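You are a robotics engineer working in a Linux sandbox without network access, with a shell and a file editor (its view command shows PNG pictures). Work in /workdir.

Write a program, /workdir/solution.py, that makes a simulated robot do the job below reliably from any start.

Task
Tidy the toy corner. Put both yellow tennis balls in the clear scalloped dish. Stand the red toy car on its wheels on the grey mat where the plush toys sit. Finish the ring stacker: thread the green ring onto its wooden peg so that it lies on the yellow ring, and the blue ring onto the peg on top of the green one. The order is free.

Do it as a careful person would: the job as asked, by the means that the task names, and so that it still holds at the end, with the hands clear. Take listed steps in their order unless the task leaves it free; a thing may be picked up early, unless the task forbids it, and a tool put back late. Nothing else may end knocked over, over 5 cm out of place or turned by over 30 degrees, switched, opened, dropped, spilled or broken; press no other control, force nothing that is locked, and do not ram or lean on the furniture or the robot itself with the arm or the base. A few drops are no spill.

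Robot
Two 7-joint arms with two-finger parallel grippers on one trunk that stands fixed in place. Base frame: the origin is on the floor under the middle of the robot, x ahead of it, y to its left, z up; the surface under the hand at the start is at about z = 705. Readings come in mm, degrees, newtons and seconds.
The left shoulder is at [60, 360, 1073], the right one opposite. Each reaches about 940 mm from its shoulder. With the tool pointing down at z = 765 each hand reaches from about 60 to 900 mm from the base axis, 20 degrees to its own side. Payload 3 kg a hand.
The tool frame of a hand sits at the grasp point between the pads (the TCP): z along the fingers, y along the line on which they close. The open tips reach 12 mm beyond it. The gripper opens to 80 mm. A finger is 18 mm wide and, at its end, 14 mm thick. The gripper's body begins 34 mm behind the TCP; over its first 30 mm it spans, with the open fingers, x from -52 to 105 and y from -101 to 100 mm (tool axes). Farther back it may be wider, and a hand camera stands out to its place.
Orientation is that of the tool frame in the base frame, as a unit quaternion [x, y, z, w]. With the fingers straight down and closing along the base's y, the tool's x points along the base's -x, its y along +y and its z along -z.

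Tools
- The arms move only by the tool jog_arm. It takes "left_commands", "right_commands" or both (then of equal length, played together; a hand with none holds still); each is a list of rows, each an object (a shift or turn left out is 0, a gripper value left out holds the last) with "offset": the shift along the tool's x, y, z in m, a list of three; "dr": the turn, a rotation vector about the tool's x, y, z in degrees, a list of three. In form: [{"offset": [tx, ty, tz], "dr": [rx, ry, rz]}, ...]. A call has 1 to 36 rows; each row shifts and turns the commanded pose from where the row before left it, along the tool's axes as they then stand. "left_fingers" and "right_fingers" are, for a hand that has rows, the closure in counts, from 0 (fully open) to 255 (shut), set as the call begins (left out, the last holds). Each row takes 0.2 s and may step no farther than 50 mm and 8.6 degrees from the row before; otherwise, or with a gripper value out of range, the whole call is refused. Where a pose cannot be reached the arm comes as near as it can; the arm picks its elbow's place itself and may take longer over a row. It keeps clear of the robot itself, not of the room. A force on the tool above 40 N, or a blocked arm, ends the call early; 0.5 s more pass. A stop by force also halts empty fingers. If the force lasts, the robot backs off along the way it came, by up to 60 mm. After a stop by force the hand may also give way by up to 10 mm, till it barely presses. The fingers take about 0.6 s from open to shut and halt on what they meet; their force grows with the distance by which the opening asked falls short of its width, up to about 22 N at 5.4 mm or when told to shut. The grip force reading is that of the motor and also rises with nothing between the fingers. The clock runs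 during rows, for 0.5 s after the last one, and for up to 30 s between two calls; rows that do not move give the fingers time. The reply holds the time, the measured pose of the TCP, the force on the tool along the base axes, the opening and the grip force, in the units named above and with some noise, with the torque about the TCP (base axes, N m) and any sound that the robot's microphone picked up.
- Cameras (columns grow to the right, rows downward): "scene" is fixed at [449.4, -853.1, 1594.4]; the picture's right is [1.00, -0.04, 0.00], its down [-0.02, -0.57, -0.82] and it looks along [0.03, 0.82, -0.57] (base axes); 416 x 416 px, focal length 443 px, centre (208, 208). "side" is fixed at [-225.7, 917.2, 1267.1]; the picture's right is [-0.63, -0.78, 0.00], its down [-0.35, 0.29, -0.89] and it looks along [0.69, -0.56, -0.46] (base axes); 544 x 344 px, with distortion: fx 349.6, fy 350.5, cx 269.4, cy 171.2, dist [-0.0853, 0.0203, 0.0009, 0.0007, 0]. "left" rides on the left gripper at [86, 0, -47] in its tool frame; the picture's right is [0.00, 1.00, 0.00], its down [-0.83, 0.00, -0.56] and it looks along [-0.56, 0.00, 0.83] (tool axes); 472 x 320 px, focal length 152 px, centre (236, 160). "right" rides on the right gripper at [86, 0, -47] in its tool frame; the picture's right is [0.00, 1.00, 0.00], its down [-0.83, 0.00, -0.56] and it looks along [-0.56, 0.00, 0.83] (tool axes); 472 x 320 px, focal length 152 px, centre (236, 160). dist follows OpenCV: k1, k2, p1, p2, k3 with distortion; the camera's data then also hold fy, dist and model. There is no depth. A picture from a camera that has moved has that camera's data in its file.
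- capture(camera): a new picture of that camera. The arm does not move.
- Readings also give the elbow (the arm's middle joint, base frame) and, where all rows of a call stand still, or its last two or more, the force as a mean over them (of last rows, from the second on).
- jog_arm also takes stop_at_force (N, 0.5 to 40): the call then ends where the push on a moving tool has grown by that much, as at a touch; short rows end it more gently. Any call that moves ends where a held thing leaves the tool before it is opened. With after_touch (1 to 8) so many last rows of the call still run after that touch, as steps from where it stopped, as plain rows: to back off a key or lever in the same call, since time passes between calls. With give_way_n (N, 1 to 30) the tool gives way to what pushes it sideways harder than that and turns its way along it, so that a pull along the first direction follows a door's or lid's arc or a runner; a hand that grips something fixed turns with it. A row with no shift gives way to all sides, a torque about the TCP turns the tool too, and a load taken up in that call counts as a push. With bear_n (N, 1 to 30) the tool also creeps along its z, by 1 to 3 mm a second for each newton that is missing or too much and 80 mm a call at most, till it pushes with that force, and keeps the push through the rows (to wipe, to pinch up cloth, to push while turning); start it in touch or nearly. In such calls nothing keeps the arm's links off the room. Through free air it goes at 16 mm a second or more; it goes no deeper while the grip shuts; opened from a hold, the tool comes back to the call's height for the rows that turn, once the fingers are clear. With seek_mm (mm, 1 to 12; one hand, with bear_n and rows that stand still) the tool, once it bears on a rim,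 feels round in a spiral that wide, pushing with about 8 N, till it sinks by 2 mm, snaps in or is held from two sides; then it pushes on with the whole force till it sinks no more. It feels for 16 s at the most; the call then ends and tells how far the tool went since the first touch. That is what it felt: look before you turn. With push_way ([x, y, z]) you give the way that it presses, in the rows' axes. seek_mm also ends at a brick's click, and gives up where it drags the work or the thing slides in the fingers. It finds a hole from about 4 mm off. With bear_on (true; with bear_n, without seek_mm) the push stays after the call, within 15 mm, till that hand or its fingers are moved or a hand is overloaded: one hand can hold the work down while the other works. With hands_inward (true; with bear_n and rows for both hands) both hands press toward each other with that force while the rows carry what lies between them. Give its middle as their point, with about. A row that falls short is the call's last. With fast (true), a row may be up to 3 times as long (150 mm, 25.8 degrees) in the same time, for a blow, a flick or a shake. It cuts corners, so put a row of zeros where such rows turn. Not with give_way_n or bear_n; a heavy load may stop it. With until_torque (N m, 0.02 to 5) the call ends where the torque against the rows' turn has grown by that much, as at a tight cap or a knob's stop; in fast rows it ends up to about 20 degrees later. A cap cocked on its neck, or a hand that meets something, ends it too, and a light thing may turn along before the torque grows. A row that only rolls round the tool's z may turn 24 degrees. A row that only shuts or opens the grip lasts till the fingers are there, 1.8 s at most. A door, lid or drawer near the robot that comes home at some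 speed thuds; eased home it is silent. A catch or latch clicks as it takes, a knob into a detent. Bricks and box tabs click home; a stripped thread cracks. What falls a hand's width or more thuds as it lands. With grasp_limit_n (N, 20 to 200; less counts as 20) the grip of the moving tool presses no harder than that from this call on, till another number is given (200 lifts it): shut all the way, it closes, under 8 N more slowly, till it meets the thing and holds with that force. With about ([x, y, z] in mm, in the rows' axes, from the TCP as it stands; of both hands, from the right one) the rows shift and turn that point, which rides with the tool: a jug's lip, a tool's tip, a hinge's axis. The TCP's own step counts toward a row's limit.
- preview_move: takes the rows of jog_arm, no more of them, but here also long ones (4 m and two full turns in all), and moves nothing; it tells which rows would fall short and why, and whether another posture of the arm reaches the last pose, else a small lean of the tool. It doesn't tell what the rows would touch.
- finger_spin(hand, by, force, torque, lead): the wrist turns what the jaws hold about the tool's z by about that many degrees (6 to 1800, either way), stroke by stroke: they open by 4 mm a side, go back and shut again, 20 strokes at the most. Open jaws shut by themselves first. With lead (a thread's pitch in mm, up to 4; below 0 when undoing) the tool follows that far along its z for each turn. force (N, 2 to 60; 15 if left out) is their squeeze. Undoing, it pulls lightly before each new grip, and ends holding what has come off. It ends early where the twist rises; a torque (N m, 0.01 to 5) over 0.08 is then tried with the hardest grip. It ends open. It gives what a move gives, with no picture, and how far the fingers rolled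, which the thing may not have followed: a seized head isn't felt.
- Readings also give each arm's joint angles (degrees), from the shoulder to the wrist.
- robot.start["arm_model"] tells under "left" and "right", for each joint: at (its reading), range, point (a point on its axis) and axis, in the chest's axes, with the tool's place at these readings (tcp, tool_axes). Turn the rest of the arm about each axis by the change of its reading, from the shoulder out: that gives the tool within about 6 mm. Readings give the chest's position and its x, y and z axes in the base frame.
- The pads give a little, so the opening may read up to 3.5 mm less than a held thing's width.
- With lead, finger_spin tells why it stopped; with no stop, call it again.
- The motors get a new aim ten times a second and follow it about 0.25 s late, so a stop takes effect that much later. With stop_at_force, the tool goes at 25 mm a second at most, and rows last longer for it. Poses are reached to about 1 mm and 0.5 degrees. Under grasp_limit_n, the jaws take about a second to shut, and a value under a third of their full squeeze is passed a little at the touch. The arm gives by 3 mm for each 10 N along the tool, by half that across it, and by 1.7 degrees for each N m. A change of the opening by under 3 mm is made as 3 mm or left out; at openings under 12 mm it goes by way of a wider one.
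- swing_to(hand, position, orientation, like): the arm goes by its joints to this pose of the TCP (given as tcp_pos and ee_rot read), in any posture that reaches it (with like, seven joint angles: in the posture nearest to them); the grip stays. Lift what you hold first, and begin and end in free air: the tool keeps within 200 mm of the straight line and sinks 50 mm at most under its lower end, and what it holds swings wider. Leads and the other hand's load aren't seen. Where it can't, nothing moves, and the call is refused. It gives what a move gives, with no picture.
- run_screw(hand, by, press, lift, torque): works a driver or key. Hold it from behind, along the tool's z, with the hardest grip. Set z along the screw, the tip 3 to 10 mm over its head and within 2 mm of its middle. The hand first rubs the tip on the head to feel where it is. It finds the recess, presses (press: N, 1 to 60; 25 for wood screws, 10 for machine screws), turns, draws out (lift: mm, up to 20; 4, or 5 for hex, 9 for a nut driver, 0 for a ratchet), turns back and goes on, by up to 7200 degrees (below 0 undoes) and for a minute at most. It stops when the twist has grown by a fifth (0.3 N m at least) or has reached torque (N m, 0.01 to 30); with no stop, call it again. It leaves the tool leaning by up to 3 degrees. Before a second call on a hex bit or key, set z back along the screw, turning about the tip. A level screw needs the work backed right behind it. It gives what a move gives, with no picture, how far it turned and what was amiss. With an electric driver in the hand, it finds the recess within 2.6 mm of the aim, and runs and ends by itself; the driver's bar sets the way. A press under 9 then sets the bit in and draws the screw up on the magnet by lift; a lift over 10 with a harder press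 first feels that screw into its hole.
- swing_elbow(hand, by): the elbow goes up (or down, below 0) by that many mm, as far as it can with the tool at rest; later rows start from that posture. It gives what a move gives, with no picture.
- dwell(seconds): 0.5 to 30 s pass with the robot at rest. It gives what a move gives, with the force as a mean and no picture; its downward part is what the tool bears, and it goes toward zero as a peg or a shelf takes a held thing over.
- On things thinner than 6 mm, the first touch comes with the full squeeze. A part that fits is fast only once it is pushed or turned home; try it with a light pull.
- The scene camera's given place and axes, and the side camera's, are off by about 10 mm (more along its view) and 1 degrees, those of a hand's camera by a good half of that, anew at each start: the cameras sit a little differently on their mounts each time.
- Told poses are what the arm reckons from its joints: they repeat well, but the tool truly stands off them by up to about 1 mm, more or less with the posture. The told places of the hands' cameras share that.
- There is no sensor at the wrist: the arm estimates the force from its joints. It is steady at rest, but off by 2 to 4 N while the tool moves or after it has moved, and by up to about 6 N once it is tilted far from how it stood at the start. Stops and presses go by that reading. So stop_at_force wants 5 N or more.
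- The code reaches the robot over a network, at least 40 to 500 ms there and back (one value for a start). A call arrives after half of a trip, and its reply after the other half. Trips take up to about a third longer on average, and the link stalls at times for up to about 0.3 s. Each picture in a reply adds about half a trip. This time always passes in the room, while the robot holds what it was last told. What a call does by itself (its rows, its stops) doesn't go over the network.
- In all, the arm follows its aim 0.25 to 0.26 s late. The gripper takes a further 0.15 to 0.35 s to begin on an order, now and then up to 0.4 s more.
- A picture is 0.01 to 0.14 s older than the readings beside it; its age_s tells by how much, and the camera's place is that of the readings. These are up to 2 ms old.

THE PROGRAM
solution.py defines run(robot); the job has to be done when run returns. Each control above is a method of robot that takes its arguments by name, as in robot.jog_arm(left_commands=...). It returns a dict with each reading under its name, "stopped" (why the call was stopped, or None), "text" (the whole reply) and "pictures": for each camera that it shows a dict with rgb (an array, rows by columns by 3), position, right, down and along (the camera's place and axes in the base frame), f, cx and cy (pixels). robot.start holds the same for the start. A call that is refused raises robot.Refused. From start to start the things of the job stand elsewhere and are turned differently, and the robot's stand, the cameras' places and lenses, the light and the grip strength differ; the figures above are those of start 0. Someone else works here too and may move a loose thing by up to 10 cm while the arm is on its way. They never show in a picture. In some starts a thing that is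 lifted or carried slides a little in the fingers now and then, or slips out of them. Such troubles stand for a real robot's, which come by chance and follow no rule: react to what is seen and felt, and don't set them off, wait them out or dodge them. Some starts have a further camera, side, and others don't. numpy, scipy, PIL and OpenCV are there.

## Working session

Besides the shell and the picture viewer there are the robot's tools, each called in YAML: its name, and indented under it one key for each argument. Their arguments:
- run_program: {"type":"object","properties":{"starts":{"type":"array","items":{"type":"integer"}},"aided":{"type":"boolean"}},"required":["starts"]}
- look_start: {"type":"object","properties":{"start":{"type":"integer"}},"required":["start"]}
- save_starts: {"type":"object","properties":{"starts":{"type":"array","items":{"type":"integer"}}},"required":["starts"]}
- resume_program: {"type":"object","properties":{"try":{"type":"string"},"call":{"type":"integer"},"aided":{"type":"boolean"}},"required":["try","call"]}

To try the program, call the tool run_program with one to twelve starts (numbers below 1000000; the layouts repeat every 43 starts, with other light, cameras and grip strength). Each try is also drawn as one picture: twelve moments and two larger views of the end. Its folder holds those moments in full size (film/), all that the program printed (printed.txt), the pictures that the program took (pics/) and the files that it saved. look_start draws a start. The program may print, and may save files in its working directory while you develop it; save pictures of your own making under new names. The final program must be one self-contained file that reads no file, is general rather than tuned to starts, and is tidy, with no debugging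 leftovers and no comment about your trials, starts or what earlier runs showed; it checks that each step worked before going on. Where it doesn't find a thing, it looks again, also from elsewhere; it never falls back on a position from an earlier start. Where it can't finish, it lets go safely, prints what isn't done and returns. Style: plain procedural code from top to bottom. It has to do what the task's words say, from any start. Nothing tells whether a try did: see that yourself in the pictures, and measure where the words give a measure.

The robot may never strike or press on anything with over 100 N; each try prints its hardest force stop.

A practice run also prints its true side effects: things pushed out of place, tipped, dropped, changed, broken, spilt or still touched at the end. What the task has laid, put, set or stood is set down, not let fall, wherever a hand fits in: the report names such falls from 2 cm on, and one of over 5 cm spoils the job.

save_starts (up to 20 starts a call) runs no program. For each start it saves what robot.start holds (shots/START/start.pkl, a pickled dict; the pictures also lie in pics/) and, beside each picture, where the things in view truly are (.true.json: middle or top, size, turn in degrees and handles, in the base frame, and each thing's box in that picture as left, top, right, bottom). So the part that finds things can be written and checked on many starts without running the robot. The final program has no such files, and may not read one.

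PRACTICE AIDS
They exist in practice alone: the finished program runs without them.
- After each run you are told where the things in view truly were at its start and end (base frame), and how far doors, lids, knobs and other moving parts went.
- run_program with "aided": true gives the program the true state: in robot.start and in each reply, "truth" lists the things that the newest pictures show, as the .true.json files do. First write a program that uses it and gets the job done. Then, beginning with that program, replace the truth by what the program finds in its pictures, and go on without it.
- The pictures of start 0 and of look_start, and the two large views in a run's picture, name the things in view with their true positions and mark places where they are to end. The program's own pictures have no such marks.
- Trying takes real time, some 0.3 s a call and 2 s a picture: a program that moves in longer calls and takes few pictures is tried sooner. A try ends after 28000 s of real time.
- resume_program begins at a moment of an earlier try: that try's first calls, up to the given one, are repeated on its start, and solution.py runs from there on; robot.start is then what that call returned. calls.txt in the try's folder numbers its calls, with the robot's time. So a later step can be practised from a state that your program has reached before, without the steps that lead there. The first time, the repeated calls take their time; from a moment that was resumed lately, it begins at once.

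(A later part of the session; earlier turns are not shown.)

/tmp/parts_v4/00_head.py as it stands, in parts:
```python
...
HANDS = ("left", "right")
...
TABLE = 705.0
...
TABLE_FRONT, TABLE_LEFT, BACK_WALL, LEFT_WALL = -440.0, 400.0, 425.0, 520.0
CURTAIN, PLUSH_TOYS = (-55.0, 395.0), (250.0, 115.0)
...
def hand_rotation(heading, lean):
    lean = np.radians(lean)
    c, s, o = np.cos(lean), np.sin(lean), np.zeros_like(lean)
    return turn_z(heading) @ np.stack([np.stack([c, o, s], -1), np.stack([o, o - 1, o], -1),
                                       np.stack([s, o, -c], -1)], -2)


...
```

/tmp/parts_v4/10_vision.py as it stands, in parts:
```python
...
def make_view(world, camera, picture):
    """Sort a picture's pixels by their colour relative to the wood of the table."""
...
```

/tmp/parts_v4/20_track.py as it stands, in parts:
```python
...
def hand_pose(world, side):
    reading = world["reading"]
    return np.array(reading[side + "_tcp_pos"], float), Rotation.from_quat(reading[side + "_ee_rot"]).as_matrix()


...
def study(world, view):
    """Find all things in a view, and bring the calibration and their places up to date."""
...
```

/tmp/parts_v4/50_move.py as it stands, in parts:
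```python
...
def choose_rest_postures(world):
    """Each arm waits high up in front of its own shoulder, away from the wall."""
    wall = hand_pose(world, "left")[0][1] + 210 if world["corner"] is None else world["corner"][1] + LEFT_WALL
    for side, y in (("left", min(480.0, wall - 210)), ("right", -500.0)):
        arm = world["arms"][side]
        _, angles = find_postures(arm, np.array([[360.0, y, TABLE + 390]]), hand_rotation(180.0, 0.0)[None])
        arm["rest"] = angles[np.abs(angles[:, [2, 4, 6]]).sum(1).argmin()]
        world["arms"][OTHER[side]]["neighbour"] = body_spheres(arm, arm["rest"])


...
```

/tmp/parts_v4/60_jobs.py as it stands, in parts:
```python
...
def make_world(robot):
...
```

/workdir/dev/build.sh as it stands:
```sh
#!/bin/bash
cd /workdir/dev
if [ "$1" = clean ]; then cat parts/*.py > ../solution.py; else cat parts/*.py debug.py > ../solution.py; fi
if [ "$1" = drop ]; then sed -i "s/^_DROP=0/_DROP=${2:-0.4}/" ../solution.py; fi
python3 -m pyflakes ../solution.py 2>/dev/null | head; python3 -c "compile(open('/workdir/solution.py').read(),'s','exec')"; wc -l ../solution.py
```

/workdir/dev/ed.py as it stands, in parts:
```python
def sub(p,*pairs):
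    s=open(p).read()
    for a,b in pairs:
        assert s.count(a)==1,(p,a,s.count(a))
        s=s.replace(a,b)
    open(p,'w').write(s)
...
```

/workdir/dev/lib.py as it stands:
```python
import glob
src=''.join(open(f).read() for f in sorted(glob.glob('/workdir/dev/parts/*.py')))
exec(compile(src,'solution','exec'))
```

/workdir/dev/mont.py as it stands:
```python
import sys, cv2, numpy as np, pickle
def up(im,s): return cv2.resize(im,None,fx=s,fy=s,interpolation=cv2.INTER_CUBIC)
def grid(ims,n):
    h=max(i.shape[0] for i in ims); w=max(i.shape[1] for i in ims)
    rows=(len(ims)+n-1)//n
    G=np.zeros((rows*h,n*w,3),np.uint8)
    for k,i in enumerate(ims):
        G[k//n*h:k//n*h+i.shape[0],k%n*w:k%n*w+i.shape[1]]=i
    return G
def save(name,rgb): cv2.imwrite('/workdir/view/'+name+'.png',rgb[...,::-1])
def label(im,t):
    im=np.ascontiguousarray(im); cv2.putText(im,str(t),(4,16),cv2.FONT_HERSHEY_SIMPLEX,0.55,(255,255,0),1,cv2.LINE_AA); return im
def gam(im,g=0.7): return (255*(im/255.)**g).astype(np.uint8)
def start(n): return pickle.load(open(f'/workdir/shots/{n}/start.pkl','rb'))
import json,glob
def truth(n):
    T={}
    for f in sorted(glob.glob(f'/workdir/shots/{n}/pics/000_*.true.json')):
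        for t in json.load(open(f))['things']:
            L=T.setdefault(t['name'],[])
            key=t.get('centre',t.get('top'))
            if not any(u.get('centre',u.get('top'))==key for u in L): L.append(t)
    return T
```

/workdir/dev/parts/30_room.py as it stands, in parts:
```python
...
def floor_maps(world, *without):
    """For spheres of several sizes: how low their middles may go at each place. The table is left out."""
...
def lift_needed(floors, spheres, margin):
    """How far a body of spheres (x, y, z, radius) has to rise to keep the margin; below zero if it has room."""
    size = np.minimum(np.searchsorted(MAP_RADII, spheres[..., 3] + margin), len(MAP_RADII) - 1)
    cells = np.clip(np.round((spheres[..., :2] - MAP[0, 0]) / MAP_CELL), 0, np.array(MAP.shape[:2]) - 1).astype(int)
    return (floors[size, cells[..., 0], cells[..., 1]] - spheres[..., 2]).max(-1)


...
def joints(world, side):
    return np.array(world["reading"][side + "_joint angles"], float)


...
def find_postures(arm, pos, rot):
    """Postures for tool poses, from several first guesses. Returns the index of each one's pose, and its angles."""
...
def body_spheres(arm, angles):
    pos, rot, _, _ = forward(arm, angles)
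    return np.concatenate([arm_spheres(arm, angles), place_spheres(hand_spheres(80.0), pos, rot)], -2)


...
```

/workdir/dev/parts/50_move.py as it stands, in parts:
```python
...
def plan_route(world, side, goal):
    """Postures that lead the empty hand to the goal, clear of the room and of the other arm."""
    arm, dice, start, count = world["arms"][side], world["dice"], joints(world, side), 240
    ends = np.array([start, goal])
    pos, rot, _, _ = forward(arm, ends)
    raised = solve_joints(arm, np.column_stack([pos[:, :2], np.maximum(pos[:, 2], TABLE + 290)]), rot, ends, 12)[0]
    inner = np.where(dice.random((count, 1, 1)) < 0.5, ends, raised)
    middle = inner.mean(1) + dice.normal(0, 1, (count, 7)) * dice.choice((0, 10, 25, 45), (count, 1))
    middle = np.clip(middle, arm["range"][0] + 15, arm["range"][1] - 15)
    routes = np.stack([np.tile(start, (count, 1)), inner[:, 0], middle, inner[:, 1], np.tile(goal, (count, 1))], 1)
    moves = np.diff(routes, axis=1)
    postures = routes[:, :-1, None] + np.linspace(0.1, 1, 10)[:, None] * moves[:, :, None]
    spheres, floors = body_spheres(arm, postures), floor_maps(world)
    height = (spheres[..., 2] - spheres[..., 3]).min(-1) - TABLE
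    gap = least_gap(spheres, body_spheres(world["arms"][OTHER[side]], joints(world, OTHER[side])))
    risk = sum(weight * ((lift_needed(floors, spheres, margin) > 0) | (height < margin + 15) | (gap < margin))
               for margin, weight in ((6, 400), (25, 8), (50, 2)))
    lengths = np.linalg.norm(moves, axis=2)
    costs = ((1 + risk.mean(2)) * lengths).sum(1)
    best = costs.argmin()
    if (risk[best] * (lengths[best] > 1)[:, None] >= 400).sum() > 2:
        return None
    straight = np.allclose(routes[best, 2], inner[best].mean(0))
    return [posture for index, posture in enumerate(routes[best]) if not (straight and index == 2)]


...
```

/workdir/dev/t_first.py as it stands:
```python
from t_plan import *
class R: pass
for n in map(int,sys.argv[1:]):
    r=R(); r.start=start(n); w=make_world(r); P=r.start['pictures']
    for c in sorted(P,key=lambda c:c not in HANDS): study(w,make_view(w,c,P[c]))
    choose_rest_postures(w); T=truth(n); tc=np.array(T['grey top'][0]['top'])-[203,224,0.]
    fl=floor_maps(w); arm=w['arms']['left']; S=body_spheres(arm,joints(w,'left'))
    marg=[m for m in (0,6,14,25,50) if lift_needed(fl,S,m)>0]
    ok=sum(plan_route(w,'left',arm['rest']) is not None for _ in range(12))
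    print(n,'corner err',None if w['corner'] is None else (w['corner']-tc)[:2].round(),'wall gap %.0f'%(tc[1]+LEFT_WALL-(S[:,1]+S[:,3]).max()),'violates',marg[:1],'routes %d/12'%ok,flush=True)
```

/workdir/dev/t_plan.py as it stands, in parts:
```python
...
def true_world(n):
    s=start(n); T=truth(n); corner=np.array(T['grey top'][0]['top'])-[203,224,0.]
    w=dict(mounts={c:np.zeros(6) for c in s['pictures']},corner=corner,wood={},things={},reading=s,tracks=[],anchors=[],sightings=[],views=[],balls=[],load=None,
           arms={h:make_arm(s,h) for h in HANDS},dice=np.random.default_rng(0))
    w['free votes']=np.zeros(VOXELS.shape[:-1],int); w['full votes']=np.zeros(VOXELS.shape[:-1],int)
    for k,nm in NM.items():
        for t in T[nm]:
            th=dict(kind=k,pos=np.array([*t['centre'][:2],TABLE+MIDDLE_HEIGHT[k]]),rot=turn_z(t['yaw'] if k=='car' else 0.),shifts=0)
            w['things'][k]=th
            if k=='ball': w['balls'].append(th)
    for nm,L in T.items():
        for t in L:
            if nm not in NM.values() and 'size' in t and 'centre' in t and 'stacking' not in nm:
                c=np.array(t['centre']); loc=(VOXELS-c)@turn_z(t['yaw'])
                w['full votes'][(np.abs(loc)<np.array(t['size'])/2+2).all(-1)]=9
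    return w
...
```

```bash
cd /workdir/dev && cat > t_first2.py <<'EOF'
from t_plan import *
import inspect
class R: pass
for n in map(int,sys.argv[1:]):
    r=R(); r.start=start(n); world=make_world(r); P=r.start['pictures']
    for c in sorted(P,key=lambda c:c not in HANDS): study(world,make_view(world,c,P[c]))
    choose_rest_postures(world); side='left'; goal=world['arms'][side]['rest']
    body=src[src.index('    arm, dice, start, count = world["arms"][side], world["dice"], joints(world, side), 240'):src.index('    if (risk[best] *')]
    import textwrap
    print(n,joints(world,side).round(),goal.round(),hand_pose(world,'left')[0],hand_pose(world,'right')[0])
    for k in range(5):
        L=dict(globals(),world=world,side=side,goal=goal); exec(textwrap.dedent(body),L)
        bad=(L['risk']*(L['lengths']>1)[...,None]>=400).sum((1,2)); b=L['best']
        wall=(lift_needed(L['floors'],L['spheres'],6)>0); other=L['gap']<6
        print('  clear %d, <=2: %d, best bad %d'%((bad==0).sum(),(bad<=2).sum(),bad[b]),'best wall',wall[b].sum(1),'other',other[b].sum(1),'len',L['lengths'][b].round(),'all: wall %.2f other %.2f'%(wall.any((1,2)).mean(),other.any((1,2)).mean()))
EOF
python t_first2.py 11 40 1
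```

```text
11 [ 12. -17.   8. 139.   3.  58.  18.] [ 13. -46.  -1. 155.  -0.  71.  13.] [ 473.7  203.3 1057.1] [ 530.8 -341.7  988.2]
  clear 0, <=2: 26, best bad 3 best wall [ 0  0  3 10] other [0 0 0 0] len [ 0. 37. 20.  0.] all: wall 1.00 other 0.00
  clear 0, <=2: 21, best bad 2 best wall [ 0  0  2 10] other [0 0 0 0] len [ 0. 45. 35.  0.] all: wall 1.00 other 0.00
  clear 0, <=2: 24, best bad 1 best wall [ 0  0  1 10] other [0 0 0 0] len [ 0. 54. 62.  0.] all: wall 1.00 other 0.01
  clear 0, <=2: 26, best bad 1 best wall [ 0  0  1 10] other [0 0 0 0] len [ 0. 55. 74.  0.] all: wall 1.00 other 0.00
  clear 0, <=2: 24, best bad 3 best wall [ 0  0  3 10] other [0 0 0 0] len [ 0. 42. 19.  0.] all: wall 1.00 other 0.00
40 [ 15.  -6.   4. 134.   1.  52.  19.] [ 13. -46.  -0. 155.  -0.  71.  13.] [ 523.8  195.9 1020.9] [ 484.  -247.5 1071.7]
  clear 0, <=2: 33, best bad 3 best wall [ 0  0  3 10] other [0 0 0 0] len [ 0. 44. 19.  0.] all: wall 1.00 other 0.01
  clear 0, <=2: 23, best bad 2 best wall [ 0  0  2 10] other [0 0 0 0] len [ 0. 52. 33.  0.] all: wall 1.00 other 0.03
  clear 0, <=2: 28, best bad 1 best wall [ 0  0  1 10] other [0 0 0 0] len [ 0. 73. 53.  0.] all: wall 1.00 other 0.01
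  clear 0, <=2: 28, best bad 1 best wall [ 0  0  1 10] other [0 0 0 0] len [ 0. 57. 76.  0.] all: wall 1.00 other 0.03
  clear 0, <=2: 28, best bad 1 best wall [ 0  0  1 10] other [0 0 0 0] len [ 0. 46. 51.  0.] all: wall 1.00 other 0.00
1 [ 27.  -5.   8. 128.   1.  57.  34.] [ 13. -46.  -1. 156.  -0.  71.  13.] [ 480.    69.8 1043.9] [ 573.  -345.4 1057.6]
  clear 0, <=2: 30, best bad 1 best wall [ 0  0  1 10] other [0 0 0 0] len [ 0. 51. 53.  0.] all: wall 1.00 other 0.01
  clear 0, <=2: 28, best bad 1 best wall [ 0  0  1 10] other [0 0 0 0] len [ 0. 81. 62.  0.] all: wall 1.00 other 0.00
  clear 0, <=2: 31, best bad 1 best wall [ 0  0  1 10] other [0 0 0 0] len [ 0. 53. 48.  0.] all: wall 1.00 other 0.01
  clear 0, <=2: 31, best bad 1 best wall [ 0  0  1 10] other [0 0 0 0] len [ 0. 74. 42.  0.] all: wall 1.00 other 0.00
  clear 0, <=2: 33, best bad 1 best wall [ 0  0  1 10] other [0 0 0 0] len [ 0. 68. 45.  0.] all: wall 1.00 other 0.00
```

```bash
cd /workdir/dev && cat > t_rest.py <<'EOF'
from t_plan import *
for n in (11,38,30,0):
    w=true_world(n); choose_rest_postures(w); arm=w['arms']['left']; wall=w['corner'][1]+LEFT_WALL
    S=body_spheres(arm,arm['rest']); k=(S[:,1]+S[:,3]).argmax()
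    print(n,'wall',wall,'rest',arm['rest'].round(),'gap %.0f'%(wall-(S[k,1]+S[k,3])),S[k].round())
    if n!=11: continue
    for x in (360,400,440,480):
        for dy in (210,170,150):
            _,A=find_postures(arm,np.array([[x,wall-dy,TABLE+390.]]),hand_rotation(180.,0.)[None]); a=A[np.abs(A[:,[2,4,6]]).sum(1).argmin()]
            S=body_spheres(arm,a); print('  ',x,dy,a.round(),'gap %.0f'%(wall-(S[:,1]+S[:,3]).max()),'lift50 %.0f'%lift_needed(floor_maps(w),S,25))
EOF
python t_rest.py; python - <<'EOF'
from t_plan import *
import collections
print(collections.Counter(int(round((np.array(truth(n)['grey top'][0]['top'])-[203,224,0.])[1])) for n in range(42)))
EOF
```

```text
11 wall 504.0 rest [ 13. -46.  -1. 155.  -0.  71.  13.] gap -9 [ -94.  453. 1351.   60.]
   360 210 [ 13. -46.  -1. 155.  -0.  71.  13.] gap -9 lift50 1432
   360 170 [  0. -48.   4. 156.   3.  71.   2.] gap 34 lift50 -119
   360 150 [ -3. -48.   4. 156.   3.  71.  -2.] gap 45 lift50 -119
   400 210 [ 10. -38.   1. 150.   1.  67.  10.] gap 9 lift50 1395
   400 170 [  1. -39.   3. 151.   2.  68.   3.] gap 30 lift50 -136
   400 150 [ -2. -39.   3. 151.   2.  68.  -1.] gap 38 lift50 -135
   440 210 [ 10. -30.   0. 145.   0.  65.  10.] gap 16 lift50 1370
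   440 170 [  2. -31.   2. 145.   1.  65.   3.] gap 29 lift50 1345
   440 150 [ -1. -31.   2. 145.   1.  65.   0.] gap 33 lift50 -150
   480 210 [  9. -22.  -0. 138.  -0.  64.   9.] gap 22 lift50 1347
   480 170 [  3. -23.   1. 139.   0.  64.   3.] gap 28 lift50 1336
   480 150 [ -0. -23.   1. 139.   0.  64.   1.] gap 30 lift50 -139
38 wall 604.0 rest [-10. -47.   3. 156.   3.  71.  -9.] gap 106 [ 369.  482. 1143.   16.]
30 wall 504.0 rest [ 13. -46.  -1. 155.  -0.  71.  13.] gap -9 [ -94.  453. 1351.   60.]
0 wall 955.0 rest [-24. -43.   2. 153.   2.  69. -23.] gap 371 [ 369.  568. 1143.   16.]
Counter({-16: 14, 234: 4, 235: 4, 84: 4, 435: 3, 335: 2, 185: 2, 334: 2, 434: 1, 285: 1, 34: 1, -15: 1, 85: 1, 35: 1, 184: 1})
```

```bash
cd /workdir && ls runs/025_start166/film | tr '\n' ' '; python -c "
from PIL import Image
import glob
f=sorted(glob.glob('runs/025_start166/film/*'))[-1]
a=Image.open(f).convert('RGB'); b=Image.open('runs/025_start166/pics/000_side.png').convert('RGB')
print(a.size,b.size)
W=Image.new('RGB',(a.width*2+b.width,a.height*2)); W.paste(a.resize((a.width*2,a.height*2),Image.BICUBIC),(0,0)); W.paste(b,(a.width*2,0)); W.point(lambda v:255*(v/255)**0.7).save('/tmp/rest.png')"
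```

```text
00_0s.png 01_21s.png 02_48s.png 03_65s.png 04_83s.png 05_102s.png 06_121s.png 07_144s.png 08_161s.png 09_189s.png 10_237s.png 11_264s.png (640, 400) (544, 344)
```

View /tmp/rest.png

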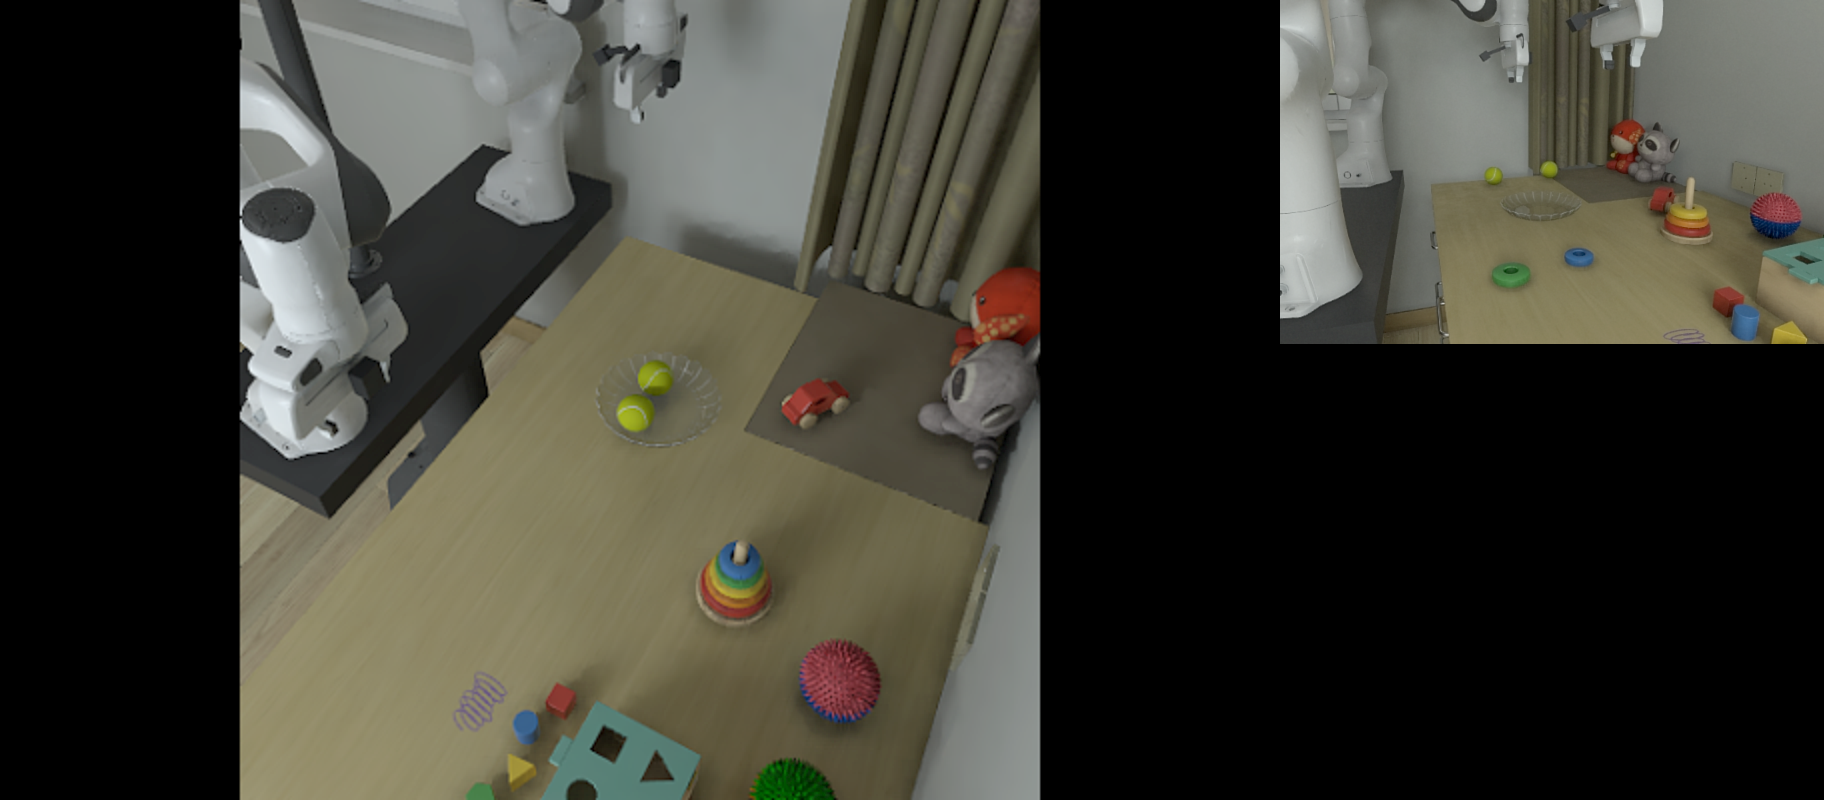

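```bash
cd /workdir/dev && python - <<'EOF'
from ed import *
sub('parts/50_move.py',
('''    """Each arm waits high up in front of its own shoulder, away from the wall."""
    wall = hand_pose(world, "left")[0][1] + 210 if world["corner"] is None else world["corner"][1] + LEFT_WALL
    for side, y in (("left", min(480.0, wall - 210)), ("right", -500.0)):
''','''    """Each arm waits high up in front of its own shoulder, with hand and elbow clear of the wall."""
    left = world["arms"]["left"]["points"][0, 1] if world["corner"] is None else world["corner"][1] + LEFT_WALL - 150
    for side, y in (("left", min(480.0, left)), ("right", -500.0)):
'''))
EOF
(OMP_NUM_THREADS=1 python t_first.py 166 209 252 295 73 116 159 83 126 169 37 30 40 27 $(seq 0 12) > /tmp/f1.txt & OMP_NUM_THREADS=1 python t_first.py $(seq 13 26) 28 29 31 32 33 34 35 36 38 39 41 > /tmp/f2.txt; wait); cat /tmp/f1.txt /tmp/f2.txt | awk '!/routes 12/'; cat /tmp/f1.txt /tmp/f2.txt | wc -l; python t_rest.py | grep wall; cd .. ; dev/build.sh
```

```text
52
11 wall 504.0 rest [ -3. -48.   4. 156.   3.  71.  -2.] gap 45 [-119.  399. 1349.   60.]
38 wall 604.0 rest [-20. -45.   3. 155.   2.  70. -19.] gap 46 [ 369.  542. 1143.   16.]
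30 wall 504.0 rest [ -3. -48.   4. 156.   3.  71.  -2.] gap 45 [-119.  399. 1349.   60.]
0 wall 955.0 rest [-24. -43.   2. 153.   2.  69. -23.] gap 371 [ 369.  568. 1143.   16.]
1589 ../solution.py
```

```bash
cd /workdir/dev && cat > t_gap.py <<'EOF'
from t_plan import *
import re
for pat in sys.argv[1:]:
  for f in sorted(glob.glob('/workdir/runs/%s*/log.txt'%pat)):
    n=int(f.split('start')[1].split('/')[0])%43
    if n==42: continue
    w=true_world(n); c=w['corner']; arm=w['arms']['left']; out=[]
    for l in open(f):
        m=re.match(r'\s+#(\d+) t\d+ (\w+) l .* q (\[.*?\])',l)
        if not m: continue
        q=np.array(eval(m.group(3)),float)
        if abs(q[1]+46)<4 and q[3]>152 and abs(q[0]-13)<4: continue
        S=body_spheres(arm,q); gw=c[1]+LEFT_WALL-S[:,1]-S[:,3]
        gc=np.hypot(np.clip(c[0]+CURTAIN[0]-S[:,0],0,None),np.clip(c[1]+CURTAIN[1]-S[:,1],0,None))-S[:,3]
        gb=c[0]+BACK_WALL-S[:,0]-S[:,3]
        for name,g in (('wall',gw),('curtain',gc),('back',gb)): out.append((round(g.min()),name,int(g.argmin()),m.group(1),m.group(2)))
    o=min(out)
    if o[0]<22: print(f.split('/')[3],o)
EOF
python t_gap.py 015 019 023 024 025
```

```text
015_start145 (17, 'curtain', 10, '137', 'jog_arm')
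015_start154 (21, 'curtain', 47, '46', 'jog_arm')
019_start186 (20, 'wall', 24, '22', 'swing_to')
024_start80 (9, 'curtain', 41, '117', 'jog_arm')
024_start83 (6, 'wall', 1, '2', 'swing_to')
025_start123 (13, 'curtain', 41, '87', 'jog_arm')
025_start166 (19, 'curtain', 41, '102', 'jog_arm')
025_start209 (15, 'curtain', 41, '88', 'jog_arm')
025_start80 (14, 'curtain', 41, '88', 'jog_arm')
```

```bash
cd /workdir && dev/build.sh clean && cp solution.py /tmp/solution_final_b.py && md5sum solution.py && awk 'length>120' solution.py | wc -l; grep -nE "open\(|pickle|truth|import |print\(|#" solution.py | grep -v "# -----" | cut -c1-170; ls runs | sed 's/.*start//' | sort -nu | tr '\n' ' '
```

```text
1490 ../solution.py
5484043f364bc118fd4b03612379feaf  solution.py
0
6:import cv2
7:import numpy as np
8:from scipy import ndimage
9:from scipy.spatial.distance import cdist
10:from scipy.spatial.transform import Rotation, Slerp
27:# The room that each thing takes up: its height against the distance from its middle (for the car, its axis).
35:# The furniture, measured from the free corner of the mat, which lies in the corner of the room.
39:# The fingers go in by ENTRY along themselves, from a pose HOVER higher up. The wrist lies WRIST behind the TCP.
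41:# A ring is threaded with the hand leaning so far that the peg passes in front of the palm.
43:# How far a thing may sag in the fingers, beyond the usual margin, when it is carried over another.
46:# How much of a thing's outline has to be found in a picture for it to count as seen.
49:# The parts of the job in their order, each with what is printed if it stays undone.
135:# The grids on which free space is worked out.
1490:            print("Not done:", complaint)
0 1 2 3 4 5 6 7 8 9 10 11 12 13 14 15 16 17 18 19 20 21 22 23 24 25 26 27 28 29 30 31 32 33 34 35 36 37 38 39 40 41 43 44 45 46 47 48 49 50 51 52 53 54 55 56 57 58 59 60 63 73 74 75 76 77 78 79 80 81 82 83 84 86 87 88 90 91 93 95 99 102 105 106 113 122 123 124 133 135 138 139 142 145 146 148 149 150 154 156 165 166 172 173 174 175 177 179 183 184 186 187 190 192 194 195 196 198 200 201 208 209 216 223 
```

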